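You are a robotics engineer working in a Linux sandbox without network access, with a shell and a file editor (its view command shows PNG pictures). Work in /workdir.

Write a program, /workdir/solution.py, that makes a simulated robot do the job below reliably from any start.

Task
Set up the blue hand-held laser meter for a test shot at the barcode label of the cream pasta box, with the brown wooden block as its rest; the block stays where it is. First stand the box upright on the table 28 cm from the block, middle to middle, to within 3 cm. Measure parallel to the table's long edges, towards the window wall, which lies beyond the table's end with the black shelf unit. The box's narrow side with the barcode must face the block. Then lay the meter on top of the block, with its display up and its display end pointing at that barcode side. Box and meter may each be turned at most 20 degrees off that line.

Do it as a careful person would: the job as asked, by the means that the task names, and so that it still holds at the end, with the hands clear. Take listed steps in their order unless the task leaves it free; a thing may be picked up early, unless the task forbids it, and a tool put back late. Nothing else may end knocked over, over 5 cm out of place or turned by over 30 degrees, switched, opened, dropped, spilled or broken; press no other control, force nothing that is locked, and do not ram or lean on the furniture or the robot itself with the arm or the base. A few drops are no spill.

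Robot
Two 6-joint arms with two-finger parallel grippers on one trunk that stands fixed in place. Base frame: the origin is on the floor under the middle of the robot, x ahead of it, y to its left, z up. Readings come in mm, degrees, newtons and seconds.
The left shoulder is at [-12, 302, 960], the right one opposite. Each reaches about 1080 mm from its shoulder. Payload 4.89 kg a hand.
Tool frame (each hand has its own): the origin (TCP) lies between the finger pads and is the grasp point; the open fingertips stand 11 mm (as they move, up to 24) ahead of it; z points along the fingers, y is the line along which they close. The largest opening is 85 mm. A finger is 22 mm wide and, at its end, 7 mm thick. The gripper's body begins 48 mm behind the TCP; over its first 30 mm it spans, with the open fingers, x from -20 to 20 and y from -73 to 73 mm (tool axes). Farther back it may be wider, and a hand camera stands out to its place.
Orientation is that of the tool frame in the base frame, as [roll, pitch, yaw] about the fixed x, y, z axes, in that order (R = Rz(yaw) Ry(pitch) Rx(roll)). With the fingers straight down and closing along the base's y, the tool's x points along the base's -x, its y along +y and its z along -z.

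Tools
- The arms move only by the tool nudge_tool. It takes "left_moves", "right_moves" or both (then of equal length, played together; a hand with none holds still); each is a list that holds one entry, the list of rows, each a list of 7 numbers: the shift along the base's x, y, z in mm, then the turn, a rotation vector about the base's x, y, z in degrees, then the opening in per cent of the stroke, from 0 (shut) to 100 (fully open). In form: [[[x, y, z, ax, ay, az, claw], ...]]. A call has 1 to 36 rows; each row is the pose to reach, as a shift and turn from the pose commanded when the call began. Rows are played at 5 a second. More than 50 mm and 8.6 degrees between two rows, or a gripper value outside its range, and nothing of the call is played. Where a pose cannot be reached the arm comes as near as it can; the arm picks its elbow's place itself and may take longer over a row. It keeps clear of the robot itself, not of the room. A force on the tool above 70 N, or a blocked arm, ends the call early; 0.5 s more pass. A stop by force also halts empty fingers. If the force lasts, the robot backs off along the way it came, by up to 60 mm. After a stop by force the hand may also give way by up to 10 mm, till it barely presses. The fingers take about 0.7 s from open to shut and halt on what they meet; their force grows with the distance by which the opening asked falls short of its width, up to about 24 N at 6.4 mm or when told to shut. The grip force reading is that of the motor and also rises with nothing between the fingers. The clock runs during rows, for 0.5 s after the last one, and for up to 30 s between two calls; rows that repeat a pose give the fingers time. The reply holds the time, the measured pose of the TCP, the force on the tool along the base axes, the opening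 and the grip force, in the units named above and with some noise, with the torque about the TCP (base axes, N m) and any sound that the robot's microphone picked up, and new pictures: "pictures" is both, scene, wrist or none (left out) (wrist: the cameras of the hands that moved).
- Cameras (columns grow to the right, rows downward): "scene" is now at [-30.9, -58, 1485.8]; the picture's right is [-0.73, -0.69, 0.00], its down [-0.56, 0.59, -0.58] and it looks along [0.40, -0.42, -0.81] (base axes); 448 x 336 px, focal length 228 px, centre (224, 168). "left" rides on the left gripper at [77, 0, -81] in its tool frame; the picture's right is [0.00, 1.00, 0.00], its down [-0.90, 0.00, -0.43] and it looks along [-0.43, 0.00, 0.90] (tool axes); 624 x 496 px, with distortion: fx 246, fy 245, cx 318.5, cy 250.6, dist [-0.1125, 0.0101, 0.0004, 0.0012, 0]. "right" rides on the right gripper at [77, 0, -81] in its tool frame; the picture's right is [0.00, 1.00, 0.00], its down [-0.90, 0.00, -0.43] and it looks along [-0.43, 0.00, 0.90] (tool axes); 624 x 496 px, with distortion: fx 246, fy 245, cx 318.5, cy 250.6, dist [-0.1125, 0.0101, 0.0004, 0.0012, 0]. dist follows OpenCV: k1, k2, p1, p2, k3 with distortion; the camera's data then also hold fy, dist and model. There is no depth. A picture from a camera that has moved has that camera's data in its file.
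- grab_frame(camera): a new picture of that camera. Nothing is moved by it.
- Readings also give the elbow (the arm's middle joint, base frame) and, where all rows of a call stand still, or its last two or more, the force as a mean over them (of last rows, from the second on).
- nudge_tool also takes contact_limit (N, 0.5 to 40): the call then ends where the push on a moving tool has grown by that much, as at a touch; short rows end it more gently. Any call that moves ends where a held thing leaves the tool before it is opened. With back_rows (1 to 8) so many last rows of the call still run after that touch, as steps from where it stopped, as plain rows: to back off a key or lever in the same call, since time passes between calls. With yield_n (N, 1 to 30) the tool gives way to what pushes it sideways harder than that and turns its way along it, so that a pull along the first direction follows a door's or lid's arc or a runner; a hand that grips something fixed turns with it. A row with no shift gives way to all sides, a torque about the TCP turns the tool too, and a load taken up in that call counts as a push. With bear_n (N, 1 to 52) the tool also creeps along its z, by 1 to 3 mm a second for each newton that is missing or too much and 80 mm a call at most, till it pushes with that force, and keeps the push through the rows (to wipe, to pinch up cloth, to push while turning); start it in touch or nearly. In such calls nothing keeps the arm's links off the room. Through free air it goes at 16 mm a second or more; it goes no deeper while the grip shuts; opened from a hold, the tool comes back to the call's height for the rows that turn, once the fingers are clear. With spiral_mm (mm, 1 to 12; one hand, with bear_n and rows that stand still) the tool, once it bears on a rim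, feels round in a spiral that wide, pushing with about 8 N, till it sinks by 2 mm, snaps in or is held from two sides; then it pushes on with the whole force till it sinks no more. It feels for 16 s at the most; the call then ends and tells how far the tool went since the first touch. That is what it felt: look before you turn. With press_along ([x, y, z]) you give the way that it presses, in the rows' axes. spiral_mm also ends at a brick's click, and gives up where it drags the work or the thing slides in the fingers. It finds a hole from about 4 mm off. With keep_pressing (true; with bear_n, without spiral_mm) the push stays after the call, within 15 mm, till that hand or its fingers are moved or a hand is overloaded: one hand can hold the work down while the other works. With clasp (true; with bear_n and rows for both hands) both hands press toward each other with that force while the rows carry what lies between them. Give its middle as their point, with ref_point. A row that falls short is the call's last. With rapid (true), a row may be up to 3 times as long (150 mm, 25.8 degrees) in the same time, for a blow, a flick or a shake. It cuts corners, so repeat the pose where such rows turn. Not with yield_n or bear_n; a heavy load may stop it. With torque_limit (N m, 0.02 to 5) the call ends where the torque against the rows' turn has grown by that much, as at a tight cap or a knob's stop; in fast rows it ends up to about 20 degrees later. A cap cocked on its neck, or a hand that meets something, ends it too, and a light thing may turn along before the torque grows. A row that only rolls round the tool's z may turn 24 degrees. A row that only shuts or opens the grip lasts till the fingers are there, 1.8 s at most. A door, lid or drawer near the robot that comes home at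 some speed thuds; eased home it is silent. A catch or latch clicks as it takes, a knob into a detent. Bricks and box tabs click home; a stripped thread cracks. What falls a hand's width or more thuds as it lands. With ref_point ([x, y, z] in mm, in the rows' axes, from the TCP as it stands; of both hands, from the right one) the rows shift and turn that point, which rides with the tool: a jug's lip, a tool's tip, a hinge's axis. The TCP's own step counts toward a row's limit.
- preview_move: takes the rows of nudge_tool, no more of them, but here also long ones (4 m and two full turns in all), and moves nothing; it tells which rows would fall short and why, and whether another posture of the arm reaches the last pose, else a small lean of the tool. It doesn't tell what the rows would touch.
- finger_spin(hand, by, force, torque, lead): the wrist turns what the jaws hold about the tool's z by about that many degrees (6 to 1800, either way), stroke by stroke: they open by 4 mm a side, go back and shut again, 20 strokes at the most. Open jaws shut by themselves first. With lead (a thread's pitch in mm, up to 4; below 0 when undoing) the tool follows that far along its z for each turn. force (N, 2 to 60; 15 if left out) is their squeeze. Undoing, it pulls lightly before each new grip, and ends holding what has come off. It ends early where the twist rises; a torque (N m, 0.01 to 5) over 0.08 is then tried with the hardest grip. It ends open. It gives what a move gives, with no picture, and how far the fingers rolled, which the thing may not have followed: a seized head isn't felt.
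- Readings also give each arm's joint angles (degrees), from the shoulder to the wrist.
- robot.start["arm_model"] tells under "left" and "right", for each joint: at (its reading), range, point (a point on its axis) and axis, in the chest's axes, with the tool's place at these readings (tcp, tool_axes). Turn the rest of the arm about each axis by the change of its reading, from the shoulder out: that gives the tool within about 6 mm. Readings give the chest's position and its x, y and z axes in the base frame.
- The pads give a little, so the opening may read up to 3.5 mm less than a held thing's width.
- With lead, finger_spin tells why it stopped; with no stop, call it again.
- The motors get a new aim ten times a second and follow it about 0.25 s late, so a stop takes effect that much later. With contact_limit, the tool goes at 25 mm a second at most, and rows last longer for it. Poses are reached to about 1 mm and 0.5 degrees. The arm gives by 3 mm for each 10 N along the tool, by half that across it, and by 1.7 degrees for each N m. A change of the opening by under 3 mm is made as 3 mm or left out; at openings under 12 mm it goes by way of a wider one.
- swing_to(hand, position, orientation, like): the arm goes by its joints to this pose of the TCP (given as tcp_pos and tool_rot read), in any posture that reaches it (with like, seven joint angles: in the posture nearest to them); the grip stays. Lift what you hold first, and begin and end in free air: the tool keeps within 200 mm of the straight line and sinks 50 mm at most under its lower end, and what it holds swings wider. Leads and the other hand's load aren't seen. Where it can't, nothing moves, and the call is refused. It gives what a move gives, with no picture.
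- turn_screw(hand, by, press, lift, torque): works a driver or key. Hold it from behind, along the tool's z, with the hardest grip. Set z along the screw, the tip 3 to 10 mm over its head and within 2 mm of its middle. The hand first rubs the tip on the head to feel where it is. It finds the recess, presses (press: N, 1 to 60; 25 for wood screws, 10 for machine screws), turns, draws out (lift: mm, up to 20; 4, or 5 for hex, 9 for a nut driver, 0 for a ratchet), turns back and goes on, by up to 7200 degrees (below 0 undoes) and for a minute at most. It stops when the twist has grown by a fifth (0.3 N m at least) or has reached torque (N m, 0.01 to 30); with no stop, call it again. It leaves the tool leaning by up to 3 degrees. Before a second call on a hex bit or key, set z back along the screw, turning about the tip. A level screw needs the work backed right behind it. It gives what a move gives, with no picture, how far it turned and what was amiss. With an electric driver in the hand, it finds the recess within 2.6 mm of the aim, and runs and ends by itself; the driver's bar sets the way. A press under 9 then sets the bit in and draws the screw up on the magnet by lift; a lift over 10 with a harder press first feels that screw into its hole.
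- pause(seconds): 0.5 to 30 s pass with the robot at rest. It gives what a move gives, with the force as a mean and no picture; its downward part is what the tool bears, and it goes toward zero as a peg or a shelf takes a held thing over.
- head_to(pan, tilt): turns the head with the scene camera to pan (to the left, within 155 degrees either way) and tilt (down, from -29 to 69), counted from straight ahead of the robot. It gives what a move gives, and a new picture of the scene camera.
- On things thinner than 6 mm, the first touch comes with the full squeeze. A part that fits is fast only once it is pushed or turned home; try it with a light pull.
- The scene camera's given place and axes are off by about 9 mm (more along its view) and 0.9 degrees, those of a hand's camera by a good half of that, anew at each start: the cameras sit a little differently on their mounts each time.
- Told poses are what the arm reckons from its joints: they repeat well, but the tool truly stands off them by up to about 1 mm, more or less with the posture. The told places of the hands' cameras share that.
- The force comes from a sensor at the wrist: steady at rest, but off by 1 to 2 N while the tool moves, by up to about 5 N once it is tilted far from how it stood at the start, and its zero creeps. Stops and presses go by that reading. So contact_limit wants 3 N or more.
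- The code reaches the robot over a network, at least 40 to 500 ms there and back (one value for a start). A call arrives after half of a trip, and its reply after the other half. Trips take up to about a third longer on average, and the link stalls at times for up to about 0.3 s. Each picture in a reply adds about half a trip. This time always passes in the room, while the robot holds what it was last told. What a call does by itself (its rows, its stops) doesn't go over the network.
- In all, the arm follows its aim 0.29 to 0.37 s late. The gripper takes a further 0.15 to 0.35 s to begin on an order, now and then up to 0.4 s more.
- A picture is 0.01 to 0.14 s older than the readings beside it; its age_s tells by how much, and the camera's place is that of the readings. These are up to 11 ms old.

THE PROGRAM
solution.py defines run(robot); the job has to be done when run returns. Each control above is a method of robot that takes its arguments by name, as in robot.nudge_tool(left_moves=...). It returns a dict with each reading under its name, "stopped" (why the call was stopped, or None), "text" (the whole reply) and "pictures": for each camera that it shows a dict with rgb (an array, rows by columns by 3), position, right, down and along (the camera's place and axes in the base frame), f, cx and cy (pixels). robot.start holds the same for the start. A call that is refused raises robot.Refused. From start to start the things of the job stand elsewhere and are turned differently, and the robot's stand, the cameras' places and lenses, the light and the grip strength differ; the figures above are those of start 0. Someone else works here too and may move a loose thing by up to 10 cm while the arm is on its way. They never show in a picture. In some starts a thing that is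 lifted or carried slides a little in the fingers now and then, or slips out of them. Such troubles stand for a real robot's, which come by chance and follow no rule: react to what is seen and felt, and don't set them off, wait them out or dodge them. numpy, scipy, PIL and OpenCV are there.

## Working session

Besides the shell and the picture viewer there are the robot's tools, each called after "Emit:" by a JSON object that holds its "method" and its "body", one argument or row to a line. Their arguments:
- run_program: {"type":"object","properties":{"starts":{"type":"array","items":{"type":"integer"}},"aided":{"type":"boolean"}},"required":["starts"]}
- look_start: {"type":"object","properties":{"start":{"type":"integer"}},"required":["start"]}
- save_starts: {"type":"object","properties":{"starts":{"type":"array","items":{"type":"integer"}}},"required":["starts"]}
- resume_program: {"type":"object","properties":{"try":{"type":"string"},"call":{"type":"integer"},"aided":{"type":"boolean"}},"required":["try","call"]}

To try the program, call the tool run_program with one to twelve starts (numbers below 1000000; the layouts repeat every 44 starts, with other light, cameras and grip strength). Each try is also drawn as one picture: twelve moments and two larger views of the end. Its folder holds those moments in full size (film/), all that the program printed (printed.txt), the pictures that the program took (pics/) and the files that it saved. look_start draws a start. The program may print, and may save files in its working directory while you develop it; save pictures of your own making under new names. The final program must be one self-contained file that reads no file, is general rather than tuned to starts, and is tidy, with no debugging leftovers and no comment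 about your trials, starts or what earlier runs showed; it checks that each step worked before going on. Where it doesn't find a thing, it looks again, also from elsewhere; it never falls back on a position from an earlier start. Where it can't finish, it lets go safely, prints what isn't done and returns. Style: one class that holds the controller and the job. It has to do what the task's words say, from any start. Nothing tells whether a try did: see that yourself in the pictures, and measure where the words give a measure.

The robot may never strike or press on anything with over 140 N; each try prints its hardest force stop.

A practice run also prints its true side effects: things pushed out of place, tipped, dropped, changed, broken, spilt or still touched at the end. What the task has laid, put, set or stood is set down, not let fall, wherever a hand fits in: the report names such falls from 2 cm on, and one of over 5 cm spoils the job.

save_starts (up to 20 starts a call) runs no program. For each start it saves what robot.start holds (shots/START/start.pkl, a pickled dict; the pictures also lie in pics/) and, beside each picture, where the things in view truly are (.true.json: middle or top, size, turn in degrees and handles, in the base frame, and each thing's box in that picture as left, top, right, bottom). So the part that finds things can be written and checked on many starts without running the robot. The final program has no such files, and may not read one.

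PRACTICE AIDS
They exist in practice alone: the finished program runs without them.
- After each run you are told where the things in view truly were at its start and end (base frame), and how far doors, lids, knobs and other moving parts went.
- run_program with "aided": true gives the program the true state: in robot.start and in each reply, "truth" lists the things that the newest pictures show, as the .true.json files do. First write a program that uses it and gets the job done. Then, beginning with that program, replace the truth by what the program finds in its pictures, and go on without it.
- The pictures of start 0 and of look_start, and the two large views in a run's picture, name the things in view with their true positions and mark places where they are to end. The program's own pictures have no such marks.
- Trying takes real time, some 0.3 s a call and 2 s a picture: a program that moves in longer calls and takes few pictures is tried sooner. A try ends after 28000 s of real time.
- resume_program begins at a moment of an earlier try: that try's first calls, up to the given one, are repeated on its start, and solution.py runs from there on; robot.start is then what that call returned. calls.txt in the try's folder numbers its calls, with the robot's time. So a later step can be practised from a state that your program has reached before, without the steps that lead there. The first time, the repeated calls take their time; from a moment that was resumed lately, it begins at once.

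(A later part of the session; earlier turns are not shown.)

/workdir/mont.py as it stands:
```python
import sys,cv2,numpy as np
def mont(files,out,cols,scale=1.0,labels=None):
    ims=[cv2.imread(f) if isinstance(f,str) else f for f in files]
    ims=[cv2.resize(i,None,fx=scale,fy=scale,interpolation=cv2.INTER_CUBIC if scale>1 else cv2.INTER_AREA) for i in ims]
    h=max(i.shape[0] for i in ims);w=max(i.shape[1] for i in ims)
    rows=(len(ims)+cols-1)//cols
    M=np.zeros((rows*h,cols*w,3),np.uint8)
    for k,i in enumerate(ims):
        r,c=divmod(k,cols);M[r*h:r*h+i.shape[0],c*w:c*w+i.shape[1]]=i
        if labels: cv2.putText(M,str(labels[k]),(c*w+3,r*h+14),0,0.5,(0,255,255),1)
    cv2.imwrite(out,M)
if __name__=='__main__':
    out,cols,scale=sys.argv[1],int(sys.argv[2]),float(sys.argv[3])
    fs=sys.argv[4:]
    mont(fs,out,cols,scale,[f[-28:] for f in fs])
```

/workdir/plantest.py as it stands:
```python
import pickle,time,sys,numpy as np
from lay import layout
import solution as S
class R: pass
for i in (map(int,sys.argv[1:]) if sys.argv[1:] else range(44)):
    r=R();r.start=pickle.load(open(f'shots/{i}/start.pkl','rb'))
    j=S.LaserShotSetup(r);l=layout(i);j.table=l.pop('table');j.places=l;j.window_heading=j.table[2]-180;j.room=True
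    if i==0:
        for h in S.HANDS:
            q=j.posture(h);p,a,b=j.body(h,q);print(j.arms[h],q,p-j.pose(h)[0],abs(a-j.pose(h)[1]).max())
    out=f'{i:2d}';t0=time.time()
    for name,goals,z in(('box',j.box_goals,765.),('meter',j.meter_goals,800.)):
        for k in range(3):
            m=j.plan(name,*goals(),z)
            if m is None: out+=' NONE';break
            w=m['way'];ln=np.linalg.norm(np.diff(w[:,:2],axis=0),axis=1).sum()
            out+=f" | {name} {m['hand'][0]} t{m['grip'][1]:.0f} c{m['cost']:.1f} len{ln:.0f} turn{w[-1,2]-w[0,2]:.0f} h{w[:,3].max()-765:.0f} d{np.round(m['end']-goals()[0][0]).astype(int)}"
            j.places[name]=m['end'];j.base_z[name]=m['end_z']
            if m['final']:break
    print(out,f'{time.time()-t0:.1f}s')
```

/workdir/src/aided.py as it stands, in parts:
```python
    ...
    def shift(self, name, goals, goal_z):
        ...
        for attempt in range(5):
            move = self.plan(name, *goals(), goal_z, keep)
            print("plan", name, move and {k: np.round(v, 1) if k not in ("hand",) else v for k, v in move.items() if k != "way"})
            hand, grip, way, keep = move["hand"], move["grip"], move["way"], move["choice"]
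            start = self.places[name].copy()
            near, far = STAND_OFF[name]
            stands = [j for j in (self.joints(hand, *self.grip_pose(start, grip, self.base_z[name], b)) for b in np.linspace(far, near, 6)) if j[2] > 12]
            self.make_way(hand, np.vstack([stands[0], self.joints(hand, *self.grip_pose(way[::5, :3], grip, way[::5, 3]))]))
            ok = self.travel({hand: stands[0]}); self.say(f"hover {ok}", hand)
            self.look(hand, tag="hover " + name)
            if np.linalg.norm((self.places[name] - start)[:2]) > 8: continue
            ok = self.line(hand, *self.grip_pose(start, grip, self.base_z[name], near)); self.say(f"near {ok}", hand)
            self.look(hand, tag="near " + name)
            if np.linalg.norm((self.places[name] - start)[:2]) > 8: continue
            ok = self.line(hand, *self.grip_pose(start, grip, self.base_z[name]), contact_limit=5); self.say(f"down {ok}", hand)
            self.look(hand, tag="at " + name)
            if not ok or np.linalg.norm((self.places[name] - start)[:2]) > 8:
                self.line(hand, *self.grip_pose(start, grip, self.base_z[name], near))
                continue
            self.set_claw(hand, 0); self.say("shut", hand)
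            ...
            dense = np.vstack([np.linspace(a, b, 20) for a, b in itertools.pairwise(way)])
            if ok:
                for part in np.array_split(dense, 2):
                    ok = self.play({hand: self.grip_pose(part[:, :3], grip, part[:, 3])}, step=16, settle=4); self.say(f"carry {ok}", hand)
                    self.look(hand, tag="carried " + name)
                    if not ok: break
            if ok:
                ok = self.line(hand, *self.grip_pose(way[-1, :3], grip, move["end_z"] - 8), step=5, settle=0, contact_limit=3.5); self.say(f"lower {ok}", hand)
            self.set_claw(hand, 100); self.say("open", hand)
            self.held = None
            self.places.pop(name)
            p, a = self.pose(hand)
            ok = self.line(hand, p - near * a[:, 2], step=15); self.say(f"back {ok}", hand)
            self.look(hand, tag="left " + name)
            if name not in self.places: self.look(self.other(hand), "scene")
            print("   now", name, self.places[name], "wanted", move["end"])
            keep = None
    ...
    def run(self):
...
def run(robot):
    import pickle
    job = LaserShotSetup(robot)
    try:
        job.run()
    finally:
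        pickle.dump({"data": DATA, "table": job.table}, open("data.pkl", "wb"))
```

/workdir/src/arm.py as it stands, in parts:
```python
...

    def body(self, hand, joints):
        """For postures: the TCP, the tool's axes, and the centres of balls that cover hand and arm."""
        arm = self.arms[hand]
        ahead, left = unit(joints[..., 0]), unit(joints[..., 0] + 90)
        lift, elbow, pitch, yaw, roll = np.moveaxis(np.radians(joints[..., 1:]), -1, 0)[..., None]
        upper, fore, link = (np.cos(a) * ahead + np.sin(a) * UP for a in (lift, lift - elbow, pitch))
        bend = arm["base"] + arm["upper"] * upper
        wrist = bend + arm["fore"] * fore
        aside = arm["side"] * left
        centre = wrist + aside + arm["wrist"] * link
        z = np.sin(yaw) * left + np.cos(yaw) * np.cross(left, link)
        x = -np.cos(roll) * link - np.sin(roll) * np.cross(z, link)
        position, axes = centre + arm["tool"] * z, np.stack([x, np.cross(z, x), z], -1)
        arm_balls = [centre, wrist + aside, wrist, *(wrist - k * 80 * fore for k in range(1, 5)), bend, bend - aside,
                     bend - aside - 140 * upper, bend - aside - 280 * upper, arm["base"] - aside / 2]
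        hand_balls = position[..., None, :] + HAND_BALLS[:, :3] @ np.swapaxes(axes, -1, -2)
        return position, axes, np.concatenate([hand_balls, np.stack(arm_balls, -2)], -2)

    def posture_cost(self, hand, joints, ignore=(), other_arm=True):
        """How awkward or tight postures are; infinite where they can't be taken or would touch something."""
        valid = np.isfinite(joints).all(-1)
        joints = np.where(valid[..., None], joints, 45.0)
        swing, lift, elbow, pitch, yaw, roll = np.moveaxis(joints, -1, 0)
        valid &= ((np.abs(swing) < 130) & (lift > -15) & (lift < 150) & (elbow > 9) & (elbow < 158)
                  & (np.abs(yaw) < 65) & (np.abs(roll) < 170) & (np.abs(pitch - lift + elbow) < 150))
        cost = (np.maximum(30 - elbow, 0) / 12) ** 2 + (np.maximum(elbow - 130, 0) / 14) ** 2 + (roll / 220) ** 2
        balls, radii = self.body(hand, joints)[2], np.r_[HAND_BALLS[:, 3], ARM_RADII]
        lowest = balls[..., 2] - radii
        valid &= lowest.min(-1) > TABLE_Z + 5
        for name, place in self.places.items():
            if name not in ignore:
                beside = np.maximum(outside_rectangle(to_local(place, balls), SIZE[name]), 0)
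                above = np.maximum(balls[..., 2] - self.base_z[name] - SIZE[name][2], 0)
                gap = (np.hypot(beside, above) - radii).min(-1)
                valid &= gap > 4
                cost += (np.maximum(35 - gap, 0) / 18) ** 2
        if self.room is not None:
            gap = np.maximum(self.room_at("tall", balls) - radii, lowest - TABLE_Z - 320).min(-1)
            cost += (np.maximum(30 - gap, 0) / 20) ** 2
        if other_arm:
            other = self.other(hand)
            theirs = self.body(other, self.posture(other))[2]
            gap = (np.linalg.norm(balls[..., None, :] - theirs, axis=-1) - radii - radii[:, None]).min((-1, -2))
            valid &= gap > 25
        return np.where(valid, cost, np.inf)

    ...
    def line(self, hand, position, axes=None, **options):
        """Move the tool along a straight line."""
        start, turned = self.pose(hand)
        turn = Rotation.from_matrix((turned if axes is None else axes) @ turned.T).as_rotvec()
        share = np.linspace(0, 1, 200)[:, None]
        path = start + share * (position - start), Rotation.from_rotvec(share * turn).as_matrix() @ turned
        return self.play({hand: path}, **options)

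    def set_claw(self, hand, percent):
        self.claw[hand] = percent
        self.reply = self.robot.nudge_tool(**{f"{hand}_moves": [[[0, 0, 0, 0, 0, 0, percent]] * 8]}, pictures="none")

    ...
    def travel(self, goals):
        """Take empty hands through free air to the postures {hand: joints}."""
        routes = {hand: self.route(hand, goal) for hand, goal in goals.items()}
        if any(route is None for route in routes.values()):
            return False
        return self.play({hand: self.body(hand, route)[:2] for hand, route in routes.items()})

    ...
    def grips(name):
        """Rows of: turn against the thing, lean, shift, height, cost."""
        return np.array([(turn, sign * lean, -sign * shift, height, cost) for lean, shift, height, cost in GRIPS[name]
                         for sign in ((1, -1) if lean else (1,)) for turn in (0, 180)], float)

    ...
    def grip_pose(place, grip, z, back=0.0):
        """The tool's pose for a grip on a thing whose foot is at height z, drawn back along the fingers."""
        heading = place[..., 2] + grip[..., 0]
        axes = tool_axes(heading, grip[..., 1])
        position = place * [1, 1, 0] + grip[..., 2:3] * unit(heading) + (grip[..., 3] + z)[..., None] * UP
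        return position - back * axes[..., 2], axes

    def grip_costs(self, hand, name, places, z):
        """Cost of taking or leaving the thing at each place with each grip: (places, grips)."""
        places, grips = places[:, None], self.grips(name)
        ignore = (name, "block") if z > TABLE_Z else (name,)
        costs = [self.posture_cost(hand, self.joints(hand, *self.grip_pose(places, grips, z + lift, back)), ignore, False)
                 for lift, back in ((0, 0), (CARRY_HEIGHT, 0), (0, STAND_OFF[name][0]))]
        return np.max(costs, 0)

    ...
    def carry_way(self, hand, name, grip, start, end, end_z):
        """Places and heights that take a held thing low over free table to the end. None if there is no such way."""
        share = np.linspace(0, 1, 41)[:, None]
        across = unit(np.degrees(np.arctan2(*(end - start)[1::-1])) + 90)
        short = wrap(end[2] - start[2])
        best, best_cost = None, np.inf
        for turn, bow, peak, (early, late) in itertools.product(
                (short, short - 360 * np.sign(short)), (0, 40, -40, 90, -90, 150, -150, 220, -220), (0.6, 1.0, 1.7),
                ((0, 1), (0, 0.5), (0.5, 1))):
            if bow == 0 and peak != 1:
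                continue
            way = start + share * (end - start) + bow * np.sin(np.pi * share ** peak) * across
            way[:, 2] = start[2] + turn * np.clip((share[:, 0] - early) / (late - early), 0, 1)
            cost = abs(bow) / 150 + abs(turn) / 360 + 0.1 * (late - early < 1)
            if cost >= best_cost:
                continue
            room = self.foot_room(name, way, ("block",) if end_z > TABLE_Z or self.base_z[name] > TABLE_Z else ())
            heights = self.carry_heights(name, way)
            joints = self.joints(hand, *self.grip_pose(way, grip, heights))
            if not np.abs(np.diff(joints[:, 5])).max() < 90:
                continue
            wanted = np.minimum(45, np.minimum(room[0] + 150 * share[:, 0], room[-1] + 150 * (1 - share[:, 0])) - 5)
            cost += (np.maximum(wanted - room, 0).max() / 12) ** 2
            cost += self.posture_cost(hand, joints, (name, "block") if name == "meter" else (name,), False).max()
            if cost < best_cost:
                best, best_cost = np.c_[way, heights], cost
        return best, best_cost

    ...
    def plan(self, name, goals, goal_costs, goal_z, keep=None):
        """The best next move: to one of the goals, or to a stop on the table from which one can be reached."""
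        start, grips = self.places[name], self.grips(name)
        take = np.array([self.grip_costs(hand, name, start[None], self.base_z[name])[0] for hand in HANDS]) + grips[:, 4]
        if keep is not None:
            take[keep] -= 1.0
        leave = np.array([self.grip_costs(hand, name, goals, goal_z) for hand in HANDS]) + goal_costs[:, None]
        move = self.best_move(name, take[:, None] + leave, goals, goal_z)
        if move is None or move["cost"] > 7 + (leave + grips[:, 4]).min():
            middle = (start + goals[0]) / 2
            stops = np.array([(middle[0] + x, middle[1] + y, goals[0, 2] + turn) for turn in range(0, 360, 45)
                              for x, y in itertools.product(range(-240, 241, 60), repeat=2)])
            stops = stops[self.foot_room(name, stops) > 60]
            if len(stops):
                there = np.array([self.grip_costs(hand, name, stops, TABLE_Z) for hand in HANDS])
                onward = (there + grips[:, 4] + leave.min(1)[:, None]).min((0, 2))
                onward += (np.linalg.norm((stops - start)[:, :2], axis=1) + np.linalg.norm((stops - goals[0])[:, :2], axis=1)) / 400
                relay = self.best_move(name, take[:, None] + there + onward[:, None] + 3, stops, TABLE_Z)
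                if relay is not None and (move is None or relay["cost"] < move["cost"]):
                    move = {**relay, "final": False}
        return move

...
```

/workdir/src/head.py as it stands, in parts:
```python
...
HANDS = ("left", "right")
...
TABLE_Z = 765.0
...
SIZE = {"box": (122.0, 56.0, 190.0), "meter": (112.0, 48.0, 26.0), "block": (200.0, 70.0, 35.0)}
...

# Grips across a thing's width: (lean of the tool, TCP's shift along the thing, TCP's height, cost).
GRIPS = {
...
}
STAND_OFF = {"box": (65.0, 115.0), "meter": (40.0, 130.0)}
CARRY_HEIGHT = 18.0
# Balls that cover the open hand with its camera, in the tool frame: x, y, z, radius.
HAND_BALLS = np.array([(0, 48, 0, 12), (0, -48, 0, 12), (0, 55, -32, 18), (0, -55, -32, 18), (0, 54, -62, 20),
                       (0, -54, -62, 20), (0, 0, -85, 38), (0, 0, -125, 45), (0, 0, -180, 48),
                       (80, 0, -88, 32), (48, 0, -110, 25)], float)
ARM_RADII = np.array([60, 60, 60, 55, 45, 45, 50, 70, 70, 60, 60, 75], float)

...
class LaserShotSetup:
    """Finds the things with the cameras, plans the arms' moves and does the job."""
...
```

Emit:
{"method": "run_program", "body": {
  "starts": [0,1,2,3,8,11,13,19,30,33],
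  "aided": true
}}

```text
start 0: the program crashed; ended at 22 s after 14 calls; force stops 0; side effects: none; picture: runs/007_start0/film.png
truly, at the start (base frame, mm): pasta box middle [306.0, -889.0, 860.0], turned -160.0 degrees; dining table top [750.0, -720.0, 765.0], turned 90.0 degrees; laser distance meter middle [398.0, -575.0, 778.0], turned -82.0 degrees; wooden trivet middle [603.0, -292.0, 782.0], turned 90.0 degrees; distance meter measure button middle [396.0, -563.0, 794.0], slid to -0.0 (shut 0.0, open 3.0)
truly, at the end (base frame, mm): pasta box middle [306.0, -889.0, 860.0], turned -160.0 degrees; dining table top [750.0, -720.0, 765.0], turned 90.0 degrees; laser distance meter middle [398.0, -575.0, 778.0], turned -82.0 degrees; wooden trivet middle [603.0, -292.0, 782.0], turned 90.0 degrees; distance meter measure button middle [396.0, -563.0, 794.0], slid to -0.0 (shut 0.0, open 3.0); distance meter clear button middle [393.0, -537.0, 794.0], slid to -0.0 (shut 0.0, open 3.0)
truly, parts that move: distance meter measure button slides from 0 (shut) to 3 (open) mm: -0 at the start, -0 to -0 on the way, -0 at the end; distance meter clear button slides from 0 (shut) to 3 (open) mm: -0 at the start, -0 to -0 on the way, -0 at the end
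True
True
True
True
Traceback (most recent call last):
  File "solution.py", line 496, in run
    job.run()
    ~~~~~~~^^
  File "solution.py", line 484, in run
    hand = self.shift("box", self.box_goals, TABLE_Z)
  File "solution.py", line 430, in shift
    print("plan", name, move and {k: np.round(v, 1) if k not in ("hand",) else v for k, v in move.items() if k != "way"})
                                     ~~~~~~~~^^^^^^
numpy._core._exceptions._UFuncOutputCastingError: Cannot cast ufunc 'multiply' output from dtype('float64') to dtype('bool') with casting rule 'same_kind'

start 1: the program crashed; ended at 26 s after 16 calls; force stops 0; side effects: none; picture: runs/007_start1/film.png
truly, at the start (base frame, mm): pasta box middle [660.0, -242.0, 860.0], turned -115.0 degrees; dining table top [1075.0, -14.0, 765.0], turned 135.0 degrees; laser distance meter middle [448.0, 117.0, 778.0], turned 32.0 degrees; wooden trivet middle [585.0, -70.0, 782.0], turned 135.0 degrees; distance meter measure button middle [438.0, 111.0, 794.0], slid to -0.0 (shut 0.0, open 3.0); distance meter clear button middle [416.0, 97.0, 794.0], slid to -0.0 (shut 0.0, open 3.0)
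truly, at the end (base frame, mm): pasta box middle [660.0, -242.0, 860.0], turned -115.0 degrees; dining table top [1075.0, -14.0, 765.0], turned 135.0 degrees; laser distance meter middle [448.0, 117.0, 778.0], turned 32.0 degrees; wooden trivet middle [585.0, -70.0, 782.0], turned 135.0 degrees
truly, parts that move: distance meter measure button slides from 0 (shut) to 3 (open) mm: -0 at the start, -0 to -0 on the way, -0 at the end; distance meter clear button slides from 0 (shut) to 3 (open) mm: -0 at the start, -0 to -0 on the way, -0 at the end
True
True
True
True
Traceback (most recent call last):
  File "solution.py", line 496, in run
    job.run()
    ~~~~~~~^^
  File "solution.py", line 484, in run
    hand = self.shift("box", self.box_goals, TABLE_Z)
  File "solution.py", line 430, in shift
    print("plan", name, move and {k: np.round(v, 1) if k not in ("hand",) else v for k, v in move.items() if k != "way"})
                                     ~~~~~~~~^^^^^^
numpy._core._exceptions._UFuncOutputCastingError: Cannot cast ufunc 'multiply' output from dtype('float64') to dtype('bool') with casting rule 'same_kind'

start 2: the program crashed; ended at 25 s after 16 calls; force stops 0; side effects: none; picture: runs/007_start2/film.png
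truly, at the start (base frame, mm): pasta box middle [578.0, -148.0, 860.0], turned -115.0 degrees; dining table top [1075.0, -14.0, 765.0], turned 135.0 degrees; laser distance meter middle [368.0, 165.0, 778.0], turned -110.0 degrees; wooden trivet middle [713.0, 78.0, 782.0], turned 135.0 degrees; distance meter clear button middle [381.0, 201.0, 794.0], slid to -0.0 (shut 0.0, open 3.0); distance meter measure button middle [372.0, 177.0, 794.0], slid to -0.0 (shut 0.0, open 3.0)
truly, at the end (base frame, mm): pasta box middle [578.0, -148.0, 860.0], turned -115.0 degrees; dining table top [1075.0, -14.0, 765.0], turned 135.0 degrees; laser distance meter middle [368.0, 165.0, 778.0], turned -110.0 degrees; wooden trivet middle [713.0, 78.0, 782.0], turned 135.0 degrees; distance meter clear button middle [381.0, 201.0, 794.0], slid to -0.0 (shut 0.0, open 3.0)
truly, parts that move: distance meter clear button slides from 0 (shut) to 3 (open) mm: -0 at the start, -0 to -0 on the way, -0 at the end; distance meter measure button slides from 0 (shut) to 3 (open) mm: -0 at the start, -0 to -0 on the way, -0 at the end
True
True
True
True
Traceback (most recent call last):
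  File "solution.py", line 496, in run
    job.run()
    ~~~~~~~^^
  File "solution.py", line 484, in run
    hand = self.shift("box", self.box_goals, TABLE_Z)
  File "solution.py", line 430, in shift
    print("plan", name, move and {k: np.round(v, 1) if k not in ("hand",) else v for k, v in move.items() if k != "way"})
                                     ~~~~~~~~^^^^^^
numpy._core._exceptions._UFuncOutputCastingError: Cannot cast ufunc 'multiply' output from dtype('float64') to dtype('bool') with casting rule 'same_kind'

start 3: the program crashed; ended at 24 s after 16 calls; force stops 0; side effects: none; picture: runs/007_start3/film.png
truly, at the start (base frame, mm): pasta box middle [904.0, -289.0, 860.0], turned -115.0 degrees; dining table top [1075.0, -14.0, 765.0], turned 135.0 degrees; laser distance meter middle [518.0, -62.0, 778.0], turned -103.0 degrees; wooden trivet middle [711.0, 199.0, 782.0], turned 135.0 degrees; distance meter clear button middle [526.0, -25.0, 794.0], slid to -0.0 (shut 0.0, open 3.0); distance meter measure button middle [520.0, -51.0, 794.0], slid to -0.0 (shut 0.0, open 3.0)
truly, at the end (base frame, mm): pasta box middle [904.0, -289.0, 860.0], turned -115.0 degrees; dining table top [1075.0, -14.0, 765.0], turned 135.0 degrees; laser distance meter middle [518.0, -62.0, 778.0], turned -103.0 degrees; wooden trivet middle [711.0, 199.0, 782.0], turned 135.0 degrees
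truly, parts that move: distance meter clear button slides from 0 (shut) to 3 (open) mm: -0 at the start, -0 to -0 on the way, -0 at the end; distance meter measure button slides from 0 (shut) to 3 (open) mm: -0 at the start, -0 to -0 on the way, -0 at the end
True
True
True
True
Traceback (most recent call last):
  File "solution.py", line 496, in run
    job.run()
    ~~~~~~~^^
  File "solution.py", line 484, in run
    hand = self.shift("box", self.box_goals, TABLE_Z)
  File "solution.py", line 430, in shift
    print("plan", name, move and {k: np.round(v, 1) if k not in ("hand",) else v for k, v in move.items() if k != "way"})
                                     ~~~~~~~~^^^^^^
numpy._core._exceptions._UFuncOutputCastingError: Cannot cast ufunc 'multiply' output from dtype('float64') to dtype('bool') with casting rule 'same_kind'

start 8: the program crashed; ended at 29 s after 16 calls; force stops 0; side effects: none; picture: runs/007_start8/film.png
truly, at the start (base frame, mm): pasta box middle [721.0, -211.0, 860.0], turned -115.0 degrees; dining table top [1075.0, -14.0, 765.0], turned 135.0 degrees; laser distance meter middle [332.0, 81.0, 778.0], turned -171.0 degrees; wooden trivet middle [856.0, 33.0, 782.0], turned 135.0 degrees; distance meter clear button middle [369.0, 87.0, 794.0], slid to -0.0 (shut 0.0, open 3.0); distance meter measure button middle [343.0, 83.0, 794.0], slid to -0.0 (shut 0.0, open 3.0)
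truly, at the end (base frame, mm): pasta box middle [721.0, -211.0, 860.0], turned -115.0 degrees; dining table top [1075.0, -14.0, 765.0], turned 135.0 degrees; laser distance meter middle [332.0, 81.0, 778.0], turned -171.0 degrees; wooden trivet middle [856.0, 33.0, 782.0], turned 135.0 degrees
truly, parts that move: distance meter clear button slides from 0 (shut) to 3 (open) mm: -0 at the start, -0 to -0 on the way, -0 at the end; distance meter measure button slides from 0 (shut) to 3 (open) mm: -0 at the start, -0 to -0 on the way, -0 at the end
True
True
True
True
Traceback (most recent call last):
  File "solution.py", line 496, in run
    job.run()
    ~~~~~~~^^
  File "solution.py", line 484, in run
    hand = self.shift("box", self.box_goals, TABLE_Z)
  File "solution.py", line 430, in shift
    print("plan", name, move and {k: np.round(v, 1) if k not in ("hand",) else v for k, v in move.items() if k != "way"})
                                     ~~~~~~~~^^^^^^
numpy._core._exceptions._UFuncOutputCastingError: Cannot cast ufunc 'multiply' output from dtype('float64') to dtype('bool') with casting rule 'same_kind'

start 11: the program crashed; ended at 28 s after 16 calls; force stops 0; side effects: none; picture: runs/007_start11/film.png
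truly, at the start (base frame, mm): pasta box middle [605.0, 8.0, 860.0], turned -115.0 degrees; dining table top [1075.0, -14.0, 765.0], turned 135.0 degrees; laser distance meter middle [308.0, 258.0, 778.0], turned -156.0 degrees; wooden trivet middle [732.0, 308.0, 782.0], turned 135.0 degrees; distance meter clear button middle [342.0, 274.0, 794.0], slid to -0.0 (shut 0.0, open 3.0); distance meter measure button middle [319.0, 263.0, 794.0], slid to -0.0 (shut 0.0, open 3.0)
truly, at the end (base frame, mm): pasta box middle [605.0, 8.0, 860.0], turned -115.0 degrees; dining table top [1075.0, -14.0, 765.0], turned 135.0 degrees; laser distance meter middle [308.0, 258.0, 778.0], turned -156.0 degrees; wooden trivet middle [732.0, 308.0, 782.0], turned 135.0 degrees; distance meter clear button middle [342.0, 274.0, 794.0], slid to -0.0 (shut 0.0, open 3.0); distance meter measure button middle [319.0, 263.0, 794.0], slid to -0.0 (shut 0.0, open 3.0)
truly, parts that move: distance meter clear button slides from 0 (shut) to 3 (open) mm: -0 at the start, -0 to -0 on the way, -0 at the end; distance meter measure button slides from 0 (shut) to 3 (open) mm: -0 at the start, -0 to -0 on the way, -0 at the end
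True
True
True
True
Traceback (most recent call last):
  File "solution.py", line 496, in run
    job.run()
    ~~~~~~~^^
  File "solution.py", line 484, in run
    hand = self.shift("box", self.box_goals, TABLE_Z)
  File "solution.py", line 430, in shift
    print("plan", name, move and {k: np.round(v, 1) if k not in ("hand",) else v for k, v in move.items() if k != "way"})
                                     ~~~~~~~~^^^^^^
numpy._core._exceptions._UFuncOutputCastingError: Cannot cast ufunc 'multiply' output from dtype('float64') to dtype('bool') with casting rule 'same_kind'

start 13: the program crashed; ended at 20 s after 14 calls; force stops 0; side effects: none; picture: runs/007_start13/film.png
truly, at the start (base frame, mm): pasta box middle [406.0, -131.0, 860.0], turned -160.0 degrees; dining table top [700.0, -220.0, 765.0], turned 90.0 degrees; laser distance meter middle [343.0, 289.0, 778.0], turned -170.0 degrees; wooden trivet middle [534.0, -18.0, 782.0], turned 90.0 degrees; lid middle [550.0, -486.0, 1036.0], turned 101.0 degrees; vegetable oil bottle middle [550.0, -486.0, 905.0], turned 101.0 degrees; wine glass middle [788.0, -467.0, 852.0], turned 93.0 degrees; distance meter clear button middle [380.0, 296.0, 794.0], slid to -0.0 (shut 0.0, open 3.0); lid middle [550.0, -574.0, 1060.0], turned 109.0 degrees; distance meter measure button middle [355.0, 291.0, 794.0], slid to -0.0 (shut 0.0, open 3.0); tumbler middle [855.0, -340.0, 813.0], turned 96.0 degrees; tumbler middle [861.0, -249.0, 813.0], turned 96.0 degrees; elderflower bottle middle [550.0, -574.0, 918.0], turned 109.0 degrees; tumbler middle [858.0, -156.0, 813.0], turned 92.0 degrees; wine glass middle [872.0, -467.0, 852.0], turned 94.0 degrees; wine glass middle [788.0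, -549.0, 852.0], turned 92.0 degrees
truly, at the end (base frame, mm): pasta box middle [406.0, -131.0, 860.0], turned -160.0 degrees; dining table top [700.0, -220.0, 765.0], turned 90.0 degrees; laser distance meter middle [343.0, 289.0, 778.0], turned -170.0 degrees; wooden trivet middle [534.0, -18.0, 782.0], turned 90.0 degrees; lid middle [550.0, -574.0, 1060.0], turned 109.0 degrees; lid middle [550.0, -486.0, 1036.0], turned 101.0 degrees; lid middle [550.0, -662.0, 996.0], turned 85.0 degrees; lid middle [550.0, -750.0, 1050.0], turned 80.0 degrees; elderflower bottle middle [550.0, -574.0, 918.0], turned 109.0 degrees; vegetable oil bottle middle [550.0, -486.0, 905.0], turned 101.0 degrees; condiment bottle middle [550.0, -662.0, 885.0], turned 85.0 degrees; balsamic bottle middle [550.0, -750.0, 913.0], turned 80.0 degrees; distance meter clear button middle [380.0, 296.0, 794.0], slid to -0.0 (shut 0.0, open 3.0); distance meter measure button middle [355.0, 291.0, 794.0], slid to -0.0 (shut 0.0, open 3.0)
truly, parts that move: distance meter clear button slides from 0 (shut) to 3 (open) mm: -0 at the start, -0 to -0 on the way, -0 at the end; distance meter measure button slides from 0 (shut) to 3 (open) mm: -0 at the start, -0 to -0 on the way, -0 at the end
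True
True
True
True
Traceback (most recent call last):
  File "solution.py", line 496, in run
    job.run()
    ~~~~~~~^^
  File "solution.py", line 484, in run
    hand = self.shift("box", self.box_goals, TABLE_Z)
  File "solution.py", line 430, in shift
    print("plan", name, move and {k: np.round(v, 1) if k not in ("hand",) else v for k, v in move.items() if k != "way"})
                                     ~~~~~~~~^^^^^^
numpy._core._exceptions._UFuncOutputCastingError: Cannot cast ufunc 'multiply' output from dtype('float64') to dtype('bool') with casting rule 'same_kind'

start 19: the program crashed; ended at 28 s after 16 calls; force stops 0; side effects: none; picture: runs/007_start19/film.png
truly, at the start (base frame, mm): pasta box middle [846.0, 44.0, 860.0], turned -115.0 degrees; dining table top [1075.0, -14.0, 765.0], turned 135.0 degrees; laser distance meter middle [431.0, 152.0, 778.0], turned 22.0 degrees; wooden trivet middle [765.0, 233.0, 782.0], turned 135.0 degrees; distance meter measure button middle [420.0, 147.0, 794.0], slid to -0.0 (shut 0.0, open 3.0); distance meter clear button middle [395.0, 138.0, 794.0], slid to -0.0 (shut 0.0, open 3.0)
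truly, at the end (base frame, mm): pasta box middle [846.0, 44.0, 860.0], turned -115.0 degrees; dining table top [1075.0, -14.0, 765.0], turned 135.0 degrees; laser distance meter middle [431.0, 152.0, 778.0], turned 22.0 degrees; wooden trivet middle [765.0, 233.0, 782.0], turned 135.0 degrees
truly, parts that move: distance meter measure button slides from 0 (shut) to 3 (open) mm: -0 at the start, -0 to -0 on the way, -0 at the end; distance meter clear button slides from 0 (shut) to 3 (open) mm: -0 at the start, -0 to -0 on the way, -0 at the end
True
True
True
True
Traceback (most recent call last):
  File "solution.py", line 496, in run
    job.run()
    ~~~~~~~^^
  File "solution.py", line 484, in run
    hand = self.shift("box", self.box_goals, TABLE_Z)
  File "solution.py", line 430, in shift
    print("plan", name, move and {k: np.round(v, 1) if k not in ("hand",) else v for k, v in move.items() if k != "way"})
                                     ~~~~~~~~^^^^^^
numpy._core._exceptions._UFuncOutputCastingError: Cannot cast ufunc 'multiply' output from dtype('float64') to dtype('bool') with casting rule 'same_kind'

start 30: the program crashed; ended at 21 s after 14 calls; force stops 0; side effects: none; picture: runs/007_start30/film.png
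truly, at the start (base frame, mm): pasta box middle [379.0, -112.0, 860.0], turned -160.0 degrees; dining table top [750.0, -170.0, 765.0], turned 90.0 degrees; laser distance meter middle [480.0, 232.0, 778.0], turned -58.0 degrees; wooden trivet middle [651.0, 8.0, 782.0], turned 90.0 degrees; lid middle [600.0, -436.0, 1036.0], turned 101.0 degrees; vegetable oil bottle middle [600.0, -436.0, 905.0], turned 101.0 degrees; lid middle [600.0, -524.0, 1060.0], turned 109.0 degrees; elderflower bottle middle [600.0, -524.0, 918.0], turned 109.0 degrees; wine glass middle [838.0, -416.0, 852.0], turned 93.0 degrees; lid middle [600.0, -612.0, 996.0], turned 85.0 degrees; wine glass middle [838.0, -499.0, 852.0], turned 92.0 degrees; condiment bottle middle [600.0, -612.0, 885.0], turned 85.0 degrees; distance meter measure button middle [474.0, 242.0, 794.0], slid to -0.0 (shut 0.0, open 3.0); distance meter clear button middle [460.0, 265.0, 794.0], slid to -0.0 (shut 0.0, open 3.0); wine glass middle [922.0, -417.0, 852.0], turned 94.0 degrees; bottle tray middle [600.0, -570.0, 775.0], turned 90.0 degrees
truly, at the end (base frame, mm): pasta box middle [379.0, -112.0, 860.0], turned -160.0 degrees; dining table top [750.0, -170.0, 765.0], turned 90.0 degrees; laser distance meter middle [480.0, 232.0, 778.0], turned -58.0 degrees; wooden trivet middle [651.0, 8.0, 782.0], turned 90.0 degrees; lid middle [600.0, -524.0, 1060.0], turned 109.0 degrees; lid middle [600.0, -700.0, 1050.0], turned 80.0 degrees; lid middle [600.0, -612.0, 996.0], turned 85.0 degrees; lid middle [600.0, -436.0, 1036.0], turned 101.0 degrees; elderflower bottle middle [600.0, -524.0, 918.0], turned 109.0 degrees; balsamic bottle middle [600.0, -700.0, 913.0], turned 80.0 degrees; condiment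 bottle middle [600.0, -612.0, 885.0], turned 85.0 degrees; vegetable oil bottle middle [600.0, -436.0, 905.0], turned 101.0 degrees; distance meter measure button middle [474.0, 242.0, 794.0], slid to -0.0 (shut 0.0, open 3.0)
truly, parts that move: distance meter measure button slides from 0 (shut) to 3 (open) mm: -0 at the start, -0 to -0 on the way, -0 at the end; distance meter clear button slides from 0 (shut) to 3 (open) mm: -0 at the start, -0 to -0 on the way, -0 at the end
True
True
True
True
Traceback (most recent call last):
  File "solution.py", line 496, in run
    job.run()
    ~~~~~~~^^
  File "solution.py", line 484, in run
    hand = self.shift("box", self.box_goals, TABLE_Z)
  File "solution.py", line 430, in shift
    print("plan", name, move and {k: np.round(v, 1) if k not in ("hand",) else v for k, v in move.items() if k != "way"})
                                     ~~~~~~~~^^^^^^
numpy._core._exceptions._UFuncOutputCastingError: Cannot cast ufunc 'multiply' output from dtype('float64') to dtype('bool') with casting rule 'same_kind'

start 33: the program crashed; ended at 22 s after 16 calls; force stops 0; side effects: none; picture: runs/007_start33/film.png
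truly, at the start (base frame, mm): pasta box middle [760.0, -206.0, 860.0], turned -115.0 degrees; dining table top [1075.0, -14.0, 765.0], turned 135.0 degrees; laser distance meter middle [542.0, -62.0, 778.0], turned -162.0 degrees; wooden trivet middle [776.0, 223.0, 782.0], turned 135.0 degrees; distance meter measure button middle [553.0, -58.0, 794.0], slid to -0.0 (shut 0.0, open 3.0); distance meter clear button middle [578.0, -50.0, 794.0], slid to -0.0 (shut 0.0, open 3.0)
truly, at the end (base frame, mm): pasta box middle [760.0, -206.0, 860.0], turned -115.0 degrees; dining table top [1075.0, -14.0, 765.0], turned 135.0 degrees; laser distance meter middle [542.0, -62.0, 778.0], turned -162.0 degrees; wooden trivet middle [776.0, 223.0, 782.0], turned 135.0 degrees
truly, parts that move: distance meter measure button slides from 0 (shut) to 3 (open) mm: -0 at the start, -0 to -0 on the way, -0 at the end; distance meter clear button slides from 0 (shut) to 3 (open) mm: -0 at the start, -0 to -0 on the way, -0 at the end
True
True
True
True
Traceback (most recent call last):
  File "solution.py", line 496, in run
    job.run()
    ~~~~~~~^^
  File "solution.py", line 484, in run
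    hand = self.shift("box", self.box_goals, TABLE_Z)
  File "solution.py", line 430, in shift
    print("plan", name, move and {k: np.round(v, 1) if k not in ("hand",) else v for k, v in move.items() if k != "way"})
                                     ~~~~~~~~^^^^^^
numpy._core._exceptions._UFuncOutputCastingError: Cannot cast ufunc 'multiply' output from dtype('float64') to dtype('bool') with casting rule 'same_kind'
```

```bash
cd /workdir; python3 - <<'E'
import re
s=open('src/aided.py').read()
s=s.replace('''{k: np.round(v, 1) if k not in ("hand",) else v for k, v in move.items() if k != "way"}''','''(move["hand"], move["grip"].tolist(), move["end"].round().tolist(), round(move["cost"], 1), move["final"])''')
s=s.replace('''    job = LaserShotSetup(robot)
    try:
        job.run()
    finally:
''','''    import contextlib
    job = LaserShotSetup(robot)
    try:
        with open("log.txt", "w") as f, contextlib.redirect_stdout(f):
            job.run()
    finally:
''')
s=s.replace('''            ok = self.travel({hand: stands[0]});''','''            self.claw[hand] = 100.0
            ok = self.travel({hand: stands[0]});''')
s=s.replace('''            ok = self.line(hand, *self.grip_pose(start, grip, self.base_z[name], near)); self.say''','''            self.claw[hand] = grip[4] / 0.85
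            ok = self.line(hand, *self.grip_pose(start, grip, self.base_z[name], near)); self.say''')
s=s.replace('self.set_claw(hand, 100); self.say','self.set_claw(hand, min(100, grip[4] / 0.85)); self.say').replace("self.claw[hand] = grip[4] / 0.85","self.claw[hand] = min(100, grip[4] / 0.85)")
open('src/aided.py','w').write(s)

s=open('src/head.py').read()
a=s.index('# Grips across');b=s.index('STAND_OFF')
s=s[:a]+'''STROKE = 85.0

# Grips across a thing's width: lean of the tool, the TCP's shift along the thing, its height, opening, cost.
GRIPS = {
    "box": [(0, 0, 161, 85, 0.0), (10, 0, 164, 85, 0.3), (20, 0, 168, 85, 1.4), (35, 38, 164, 85, 2.0),
            (45, 37, 164, 85, 2.0), (55, 37, 157, 85, 2.2), (62, 37, 152, 85, 2.8)],
    "meter": [(0, 0, 27, 85, 0.0), (12, 0, 28, 85, 0.6), (24, 0, 29, 85, 1.6), (0, 0, 27, 70, 1.0),
              (12, 0, 28, 70, 1.6), (0, 0, 27, 62, 3.0)],
}
'''+s[b:]
a=s.index('HAND_BALLS');b=s.index('ARM_RADII')
s=s[:a]+'''HAND_BALLS = np.array([(5, 45, 8, 6), (-5, 45, 8, 6), (5, -45, 8, 6), (-5, -45, 8, 6), (0, 52, -28, 14), (0, -52, -28, 14),
                       (0, 54, -62, 20), (0, -54, -62, 20), (0, 0, -85, 38), (0, 0, -125, 45), (0, 0, -180, 48),
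                       (80, 0, -88, 32), (48, 0, -110, 25)], float)
FINGER_SIDE = np.sign(HAND_BALLS[:, 1]) * (HAND_BALLS[:, 2] > -40)
'''+s[b:]
open('src/head.py','w').write(s)

s=open('src/arm.py').read()
s=s.replace("def body(self, hand, joints):","def body(self, hand, joints, opening=STROKE):")
s=s.replace("""        return position, axes, np.concatenate""","""        hand_balls -= (np.asarray(STROKE - opening)[..., None] / 2 * FINGER_SIDE)[..., None] * axes[..., None, :, 1]
        return position, axes, np.concatenate""")
s=s.replace("ignore=(), other_arm=True):","ignore=(), other_arm=True, opening=STROKE):")
s=s.replace("balls, radii = self.body(hand, joints)[2], np","balls, radii = self.body(hand, joints, opening)[2], np")
s=s.replace("valid &= gap > 4","valid &= gap > 2")
s=s.replace('''turn against the thing, lean, shift, height, cost."""
        return np.array([(turn, sign * lean, -sign * shift, height, cost) for lean, shift, height, cost in GRIPS[name]''','''turn against the thing, lean, shift, height, opening, cost."""
        return np.array([(turn, sign * lean, -sign * shift, *rest) for lean, shift, *rest in GRIPS[name]''')
s=s.replace("z + lift, back)), ignore, False)","z + lift, back)), ignore, False, grips[:, 4])")
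s=s.replace("for hand in HANDS]) + grips[:, 4]","for hand in HANDS]) + grips[:, 5]").replace("leave + grips[:, 4]","leave + grips[:, 5]").replace("there + grips[:, 4]","there + grips[:, 5]")
s=s.replace('''if name == "meter" else (name,), False).max()''','''if name == "meter" else (name,), False, SIZE[name][1]).max()''')
s=s.replace("lowest.min(-1) > TABLE_Z + 5","lowest.min(-1) > TABLE_Z + 3")
open('src/arm.py','w').write(s)
E
cat src/head.py src/arm.py src/aided.py > solution.py; python3 plantest.py 18 27 11 | tail -3
python3 - <<'E'
import pickle,glob
from mont import mont
ims=[];lab=[]
for s in (0,8,30):
    D=pickle.load(open(f'/workdir/runs/007_start{s}/data.pkl','rb'))['data']
    for d in D:
        if d['camera']!='scene': ims.append(d['picture']['rgb'][...,::-1].copy());lab.append(f"{s} {d['tag']} {d['camera']}")
mont(ims,'/workdir/v/a.png',4,0.7,lab)
E
```

```text
18 | box l t0 c0.4 len233 turn-110 h18 d[0 0 0] | meter l t-12 c5.0 len211 turn4 h53 d[0 0 0] 0.3s
27 | box r t0 c0.4 len246 turn-110 h18 d[0 0 0] | meter l t0 c1.4 len112 turn-14 h53 d[0 0 0] 0.1s
11 | box l t20 c1.9 len341 turn-110 h18 d[0 0 0] | meter l t-24 c3.4 len427 turn111 h53 d[0 0 0] 0.3s
```

View /workdir/v/a.png

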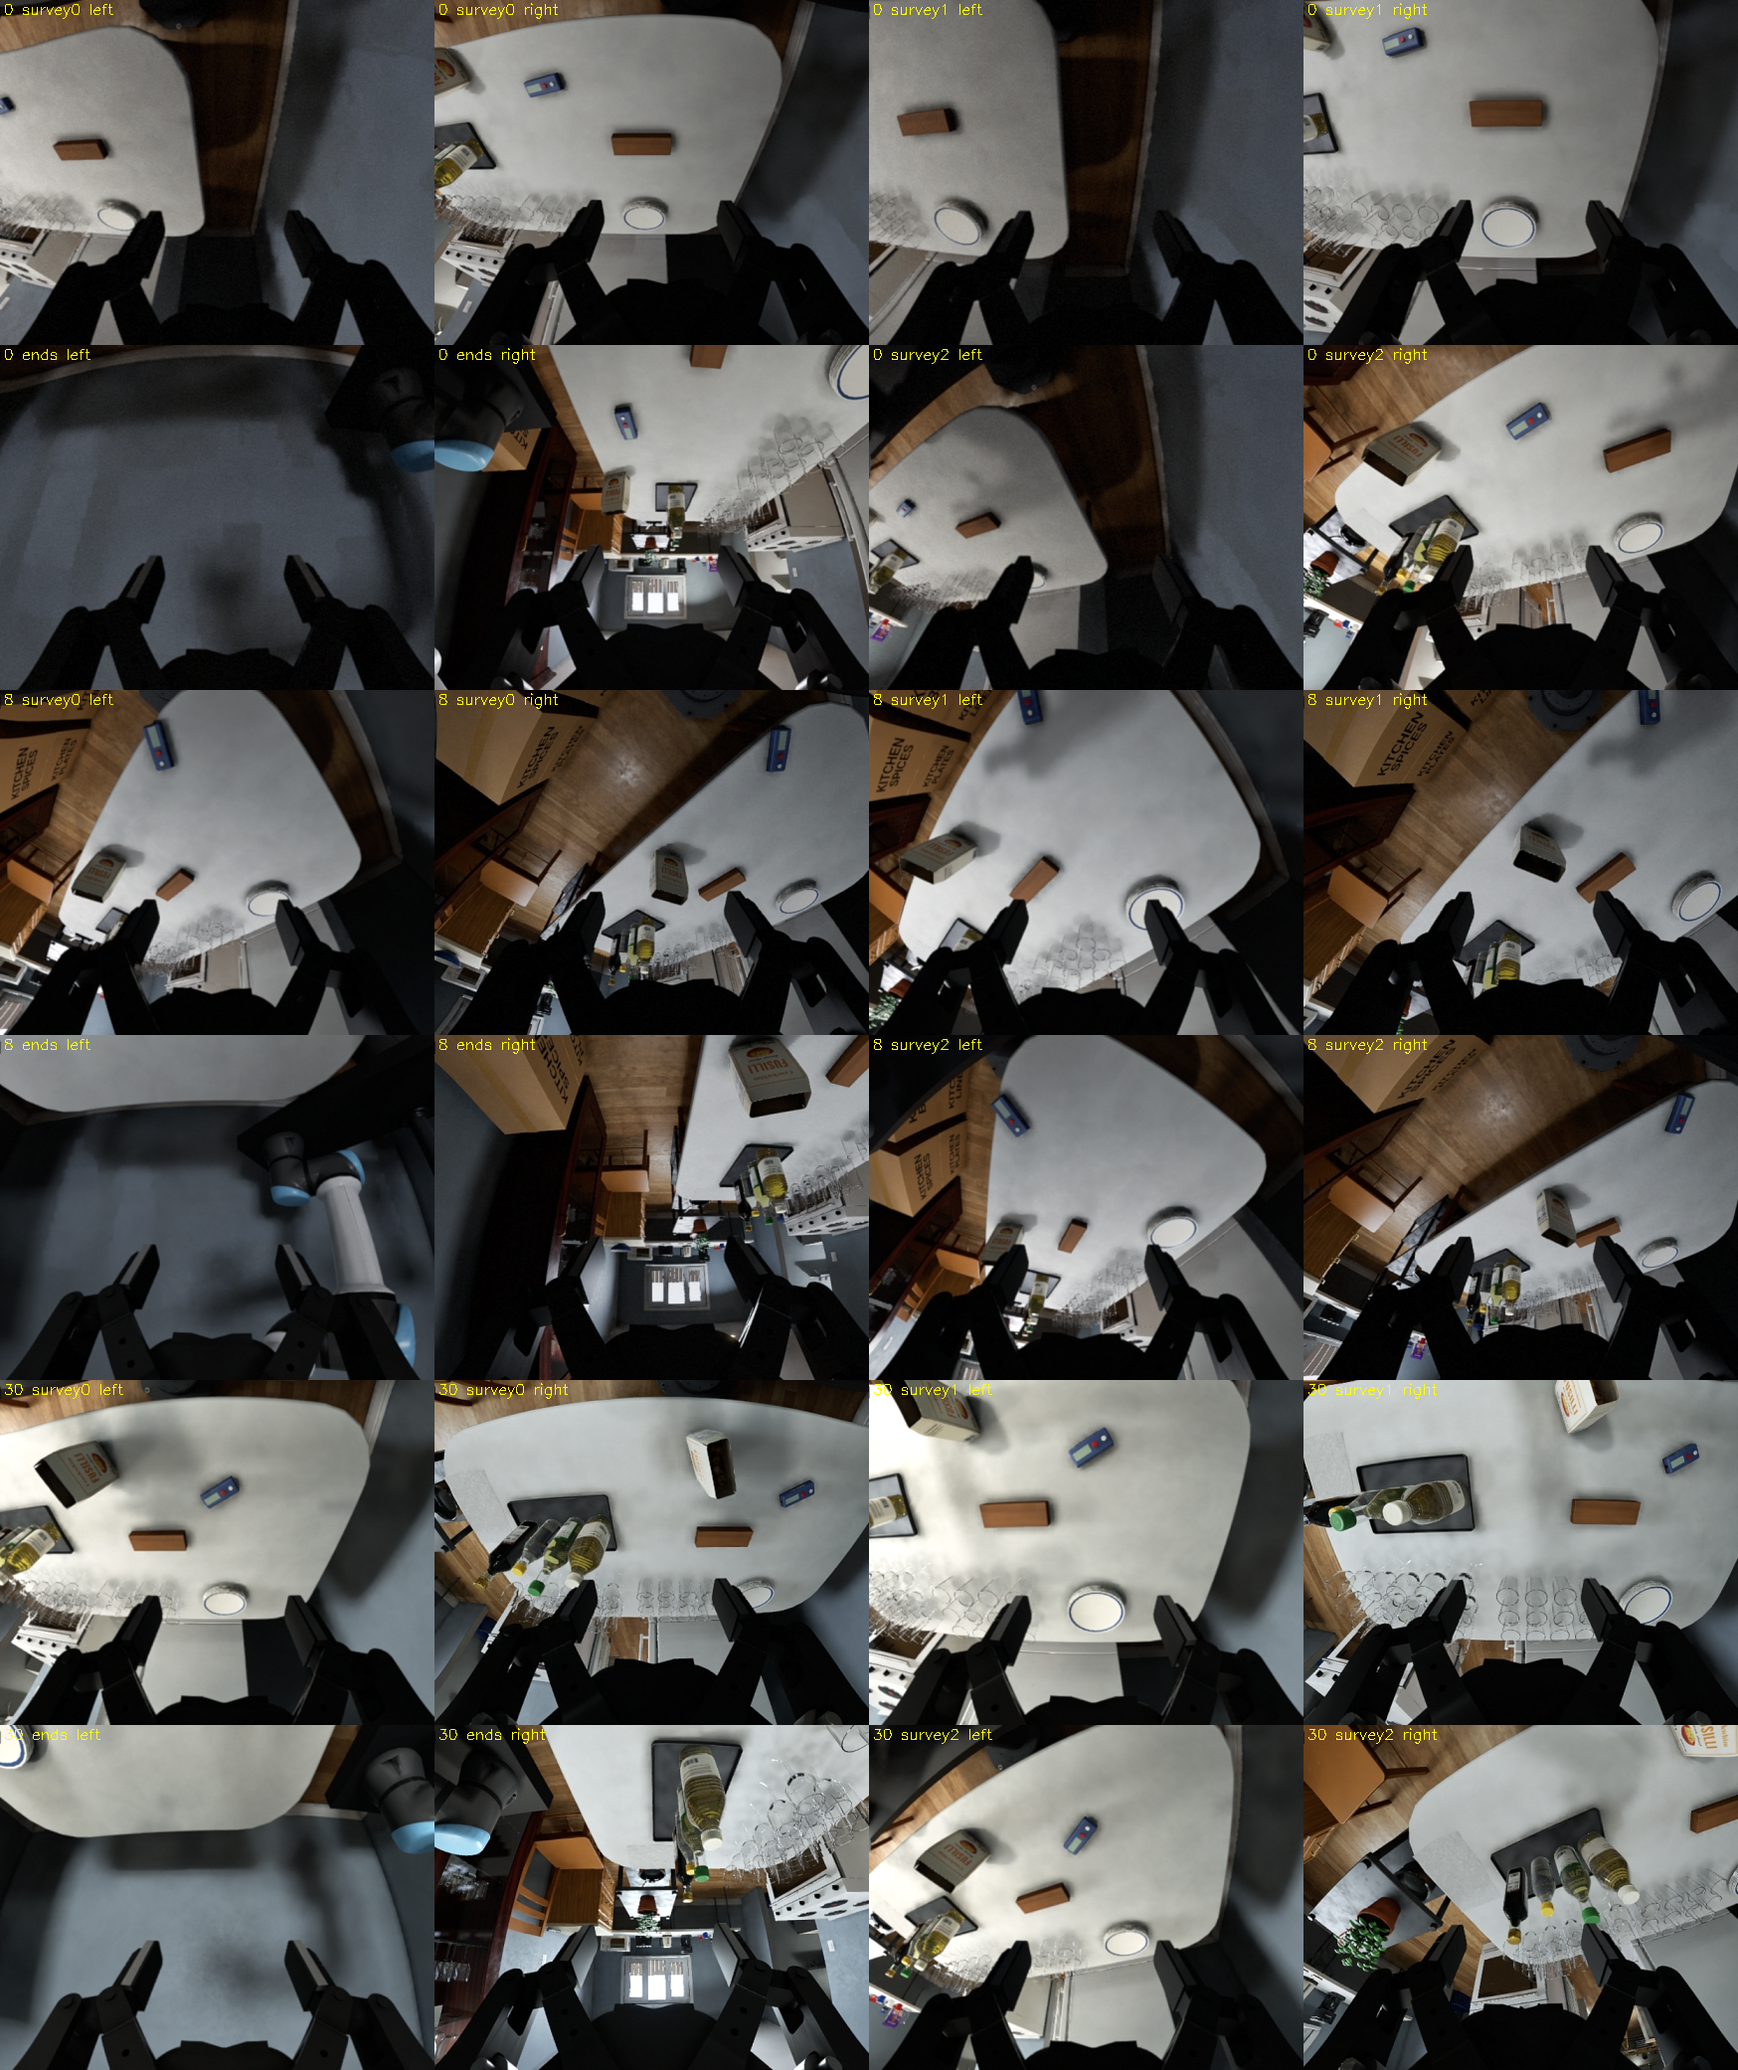

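Emit:
{"method": "run_program", "body": {
  "starts": [8],
  "aided": true
}}

```text
start 8: the program ran to its end; ended at 127 s after 56 calls; force stops 0; side effects: none; picture: runs/008_start8/film.png
truly, at the start (base frame, mm): pasta box middle [721.0, -211.0, 860.0], turned -115.0 degrees; dining table top [1075.0, -14.0, 765.0], turned 135.0 degrees; laser distance meter middle [332.0, 81.0, 778.0], turned -171.0 degrees; wooden trivet middle [856.0, 33.0, 782.0], turned 135.0 degrees; distance meter clear button middle [369.0, 87.0, 794.0], slid to -0.0 (shut 0.0, open 3.0); distance meter measure button middle [343.0, 83.0, 794.0], slid to -0.0 (shut 0.0, open 3.0)
truly, at the end (base frame, mm): pasta box middle [1054.0, -165.0, 860.0], turned 145.0 degrees; dining table top [1075.0, -14.0, 765.0], turned 135.0 degrees; laser distance meter middle [857.0, 32.0, 813.0], turned -45.0 degrees; wooden trivet middle [856.0, 33.0, 782.0], turned 135.0 degrees
truly, parts that move: distance meter clear button slides from 0 (shut) to 3 (open) mm: -0 at the start, -0 to -0 on the way, -0 at the end; distance meter measure button slides from 0 (shut) to 3 (open) mm: -0 at the start, -0 to -0 on the way, -0 at the end
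```

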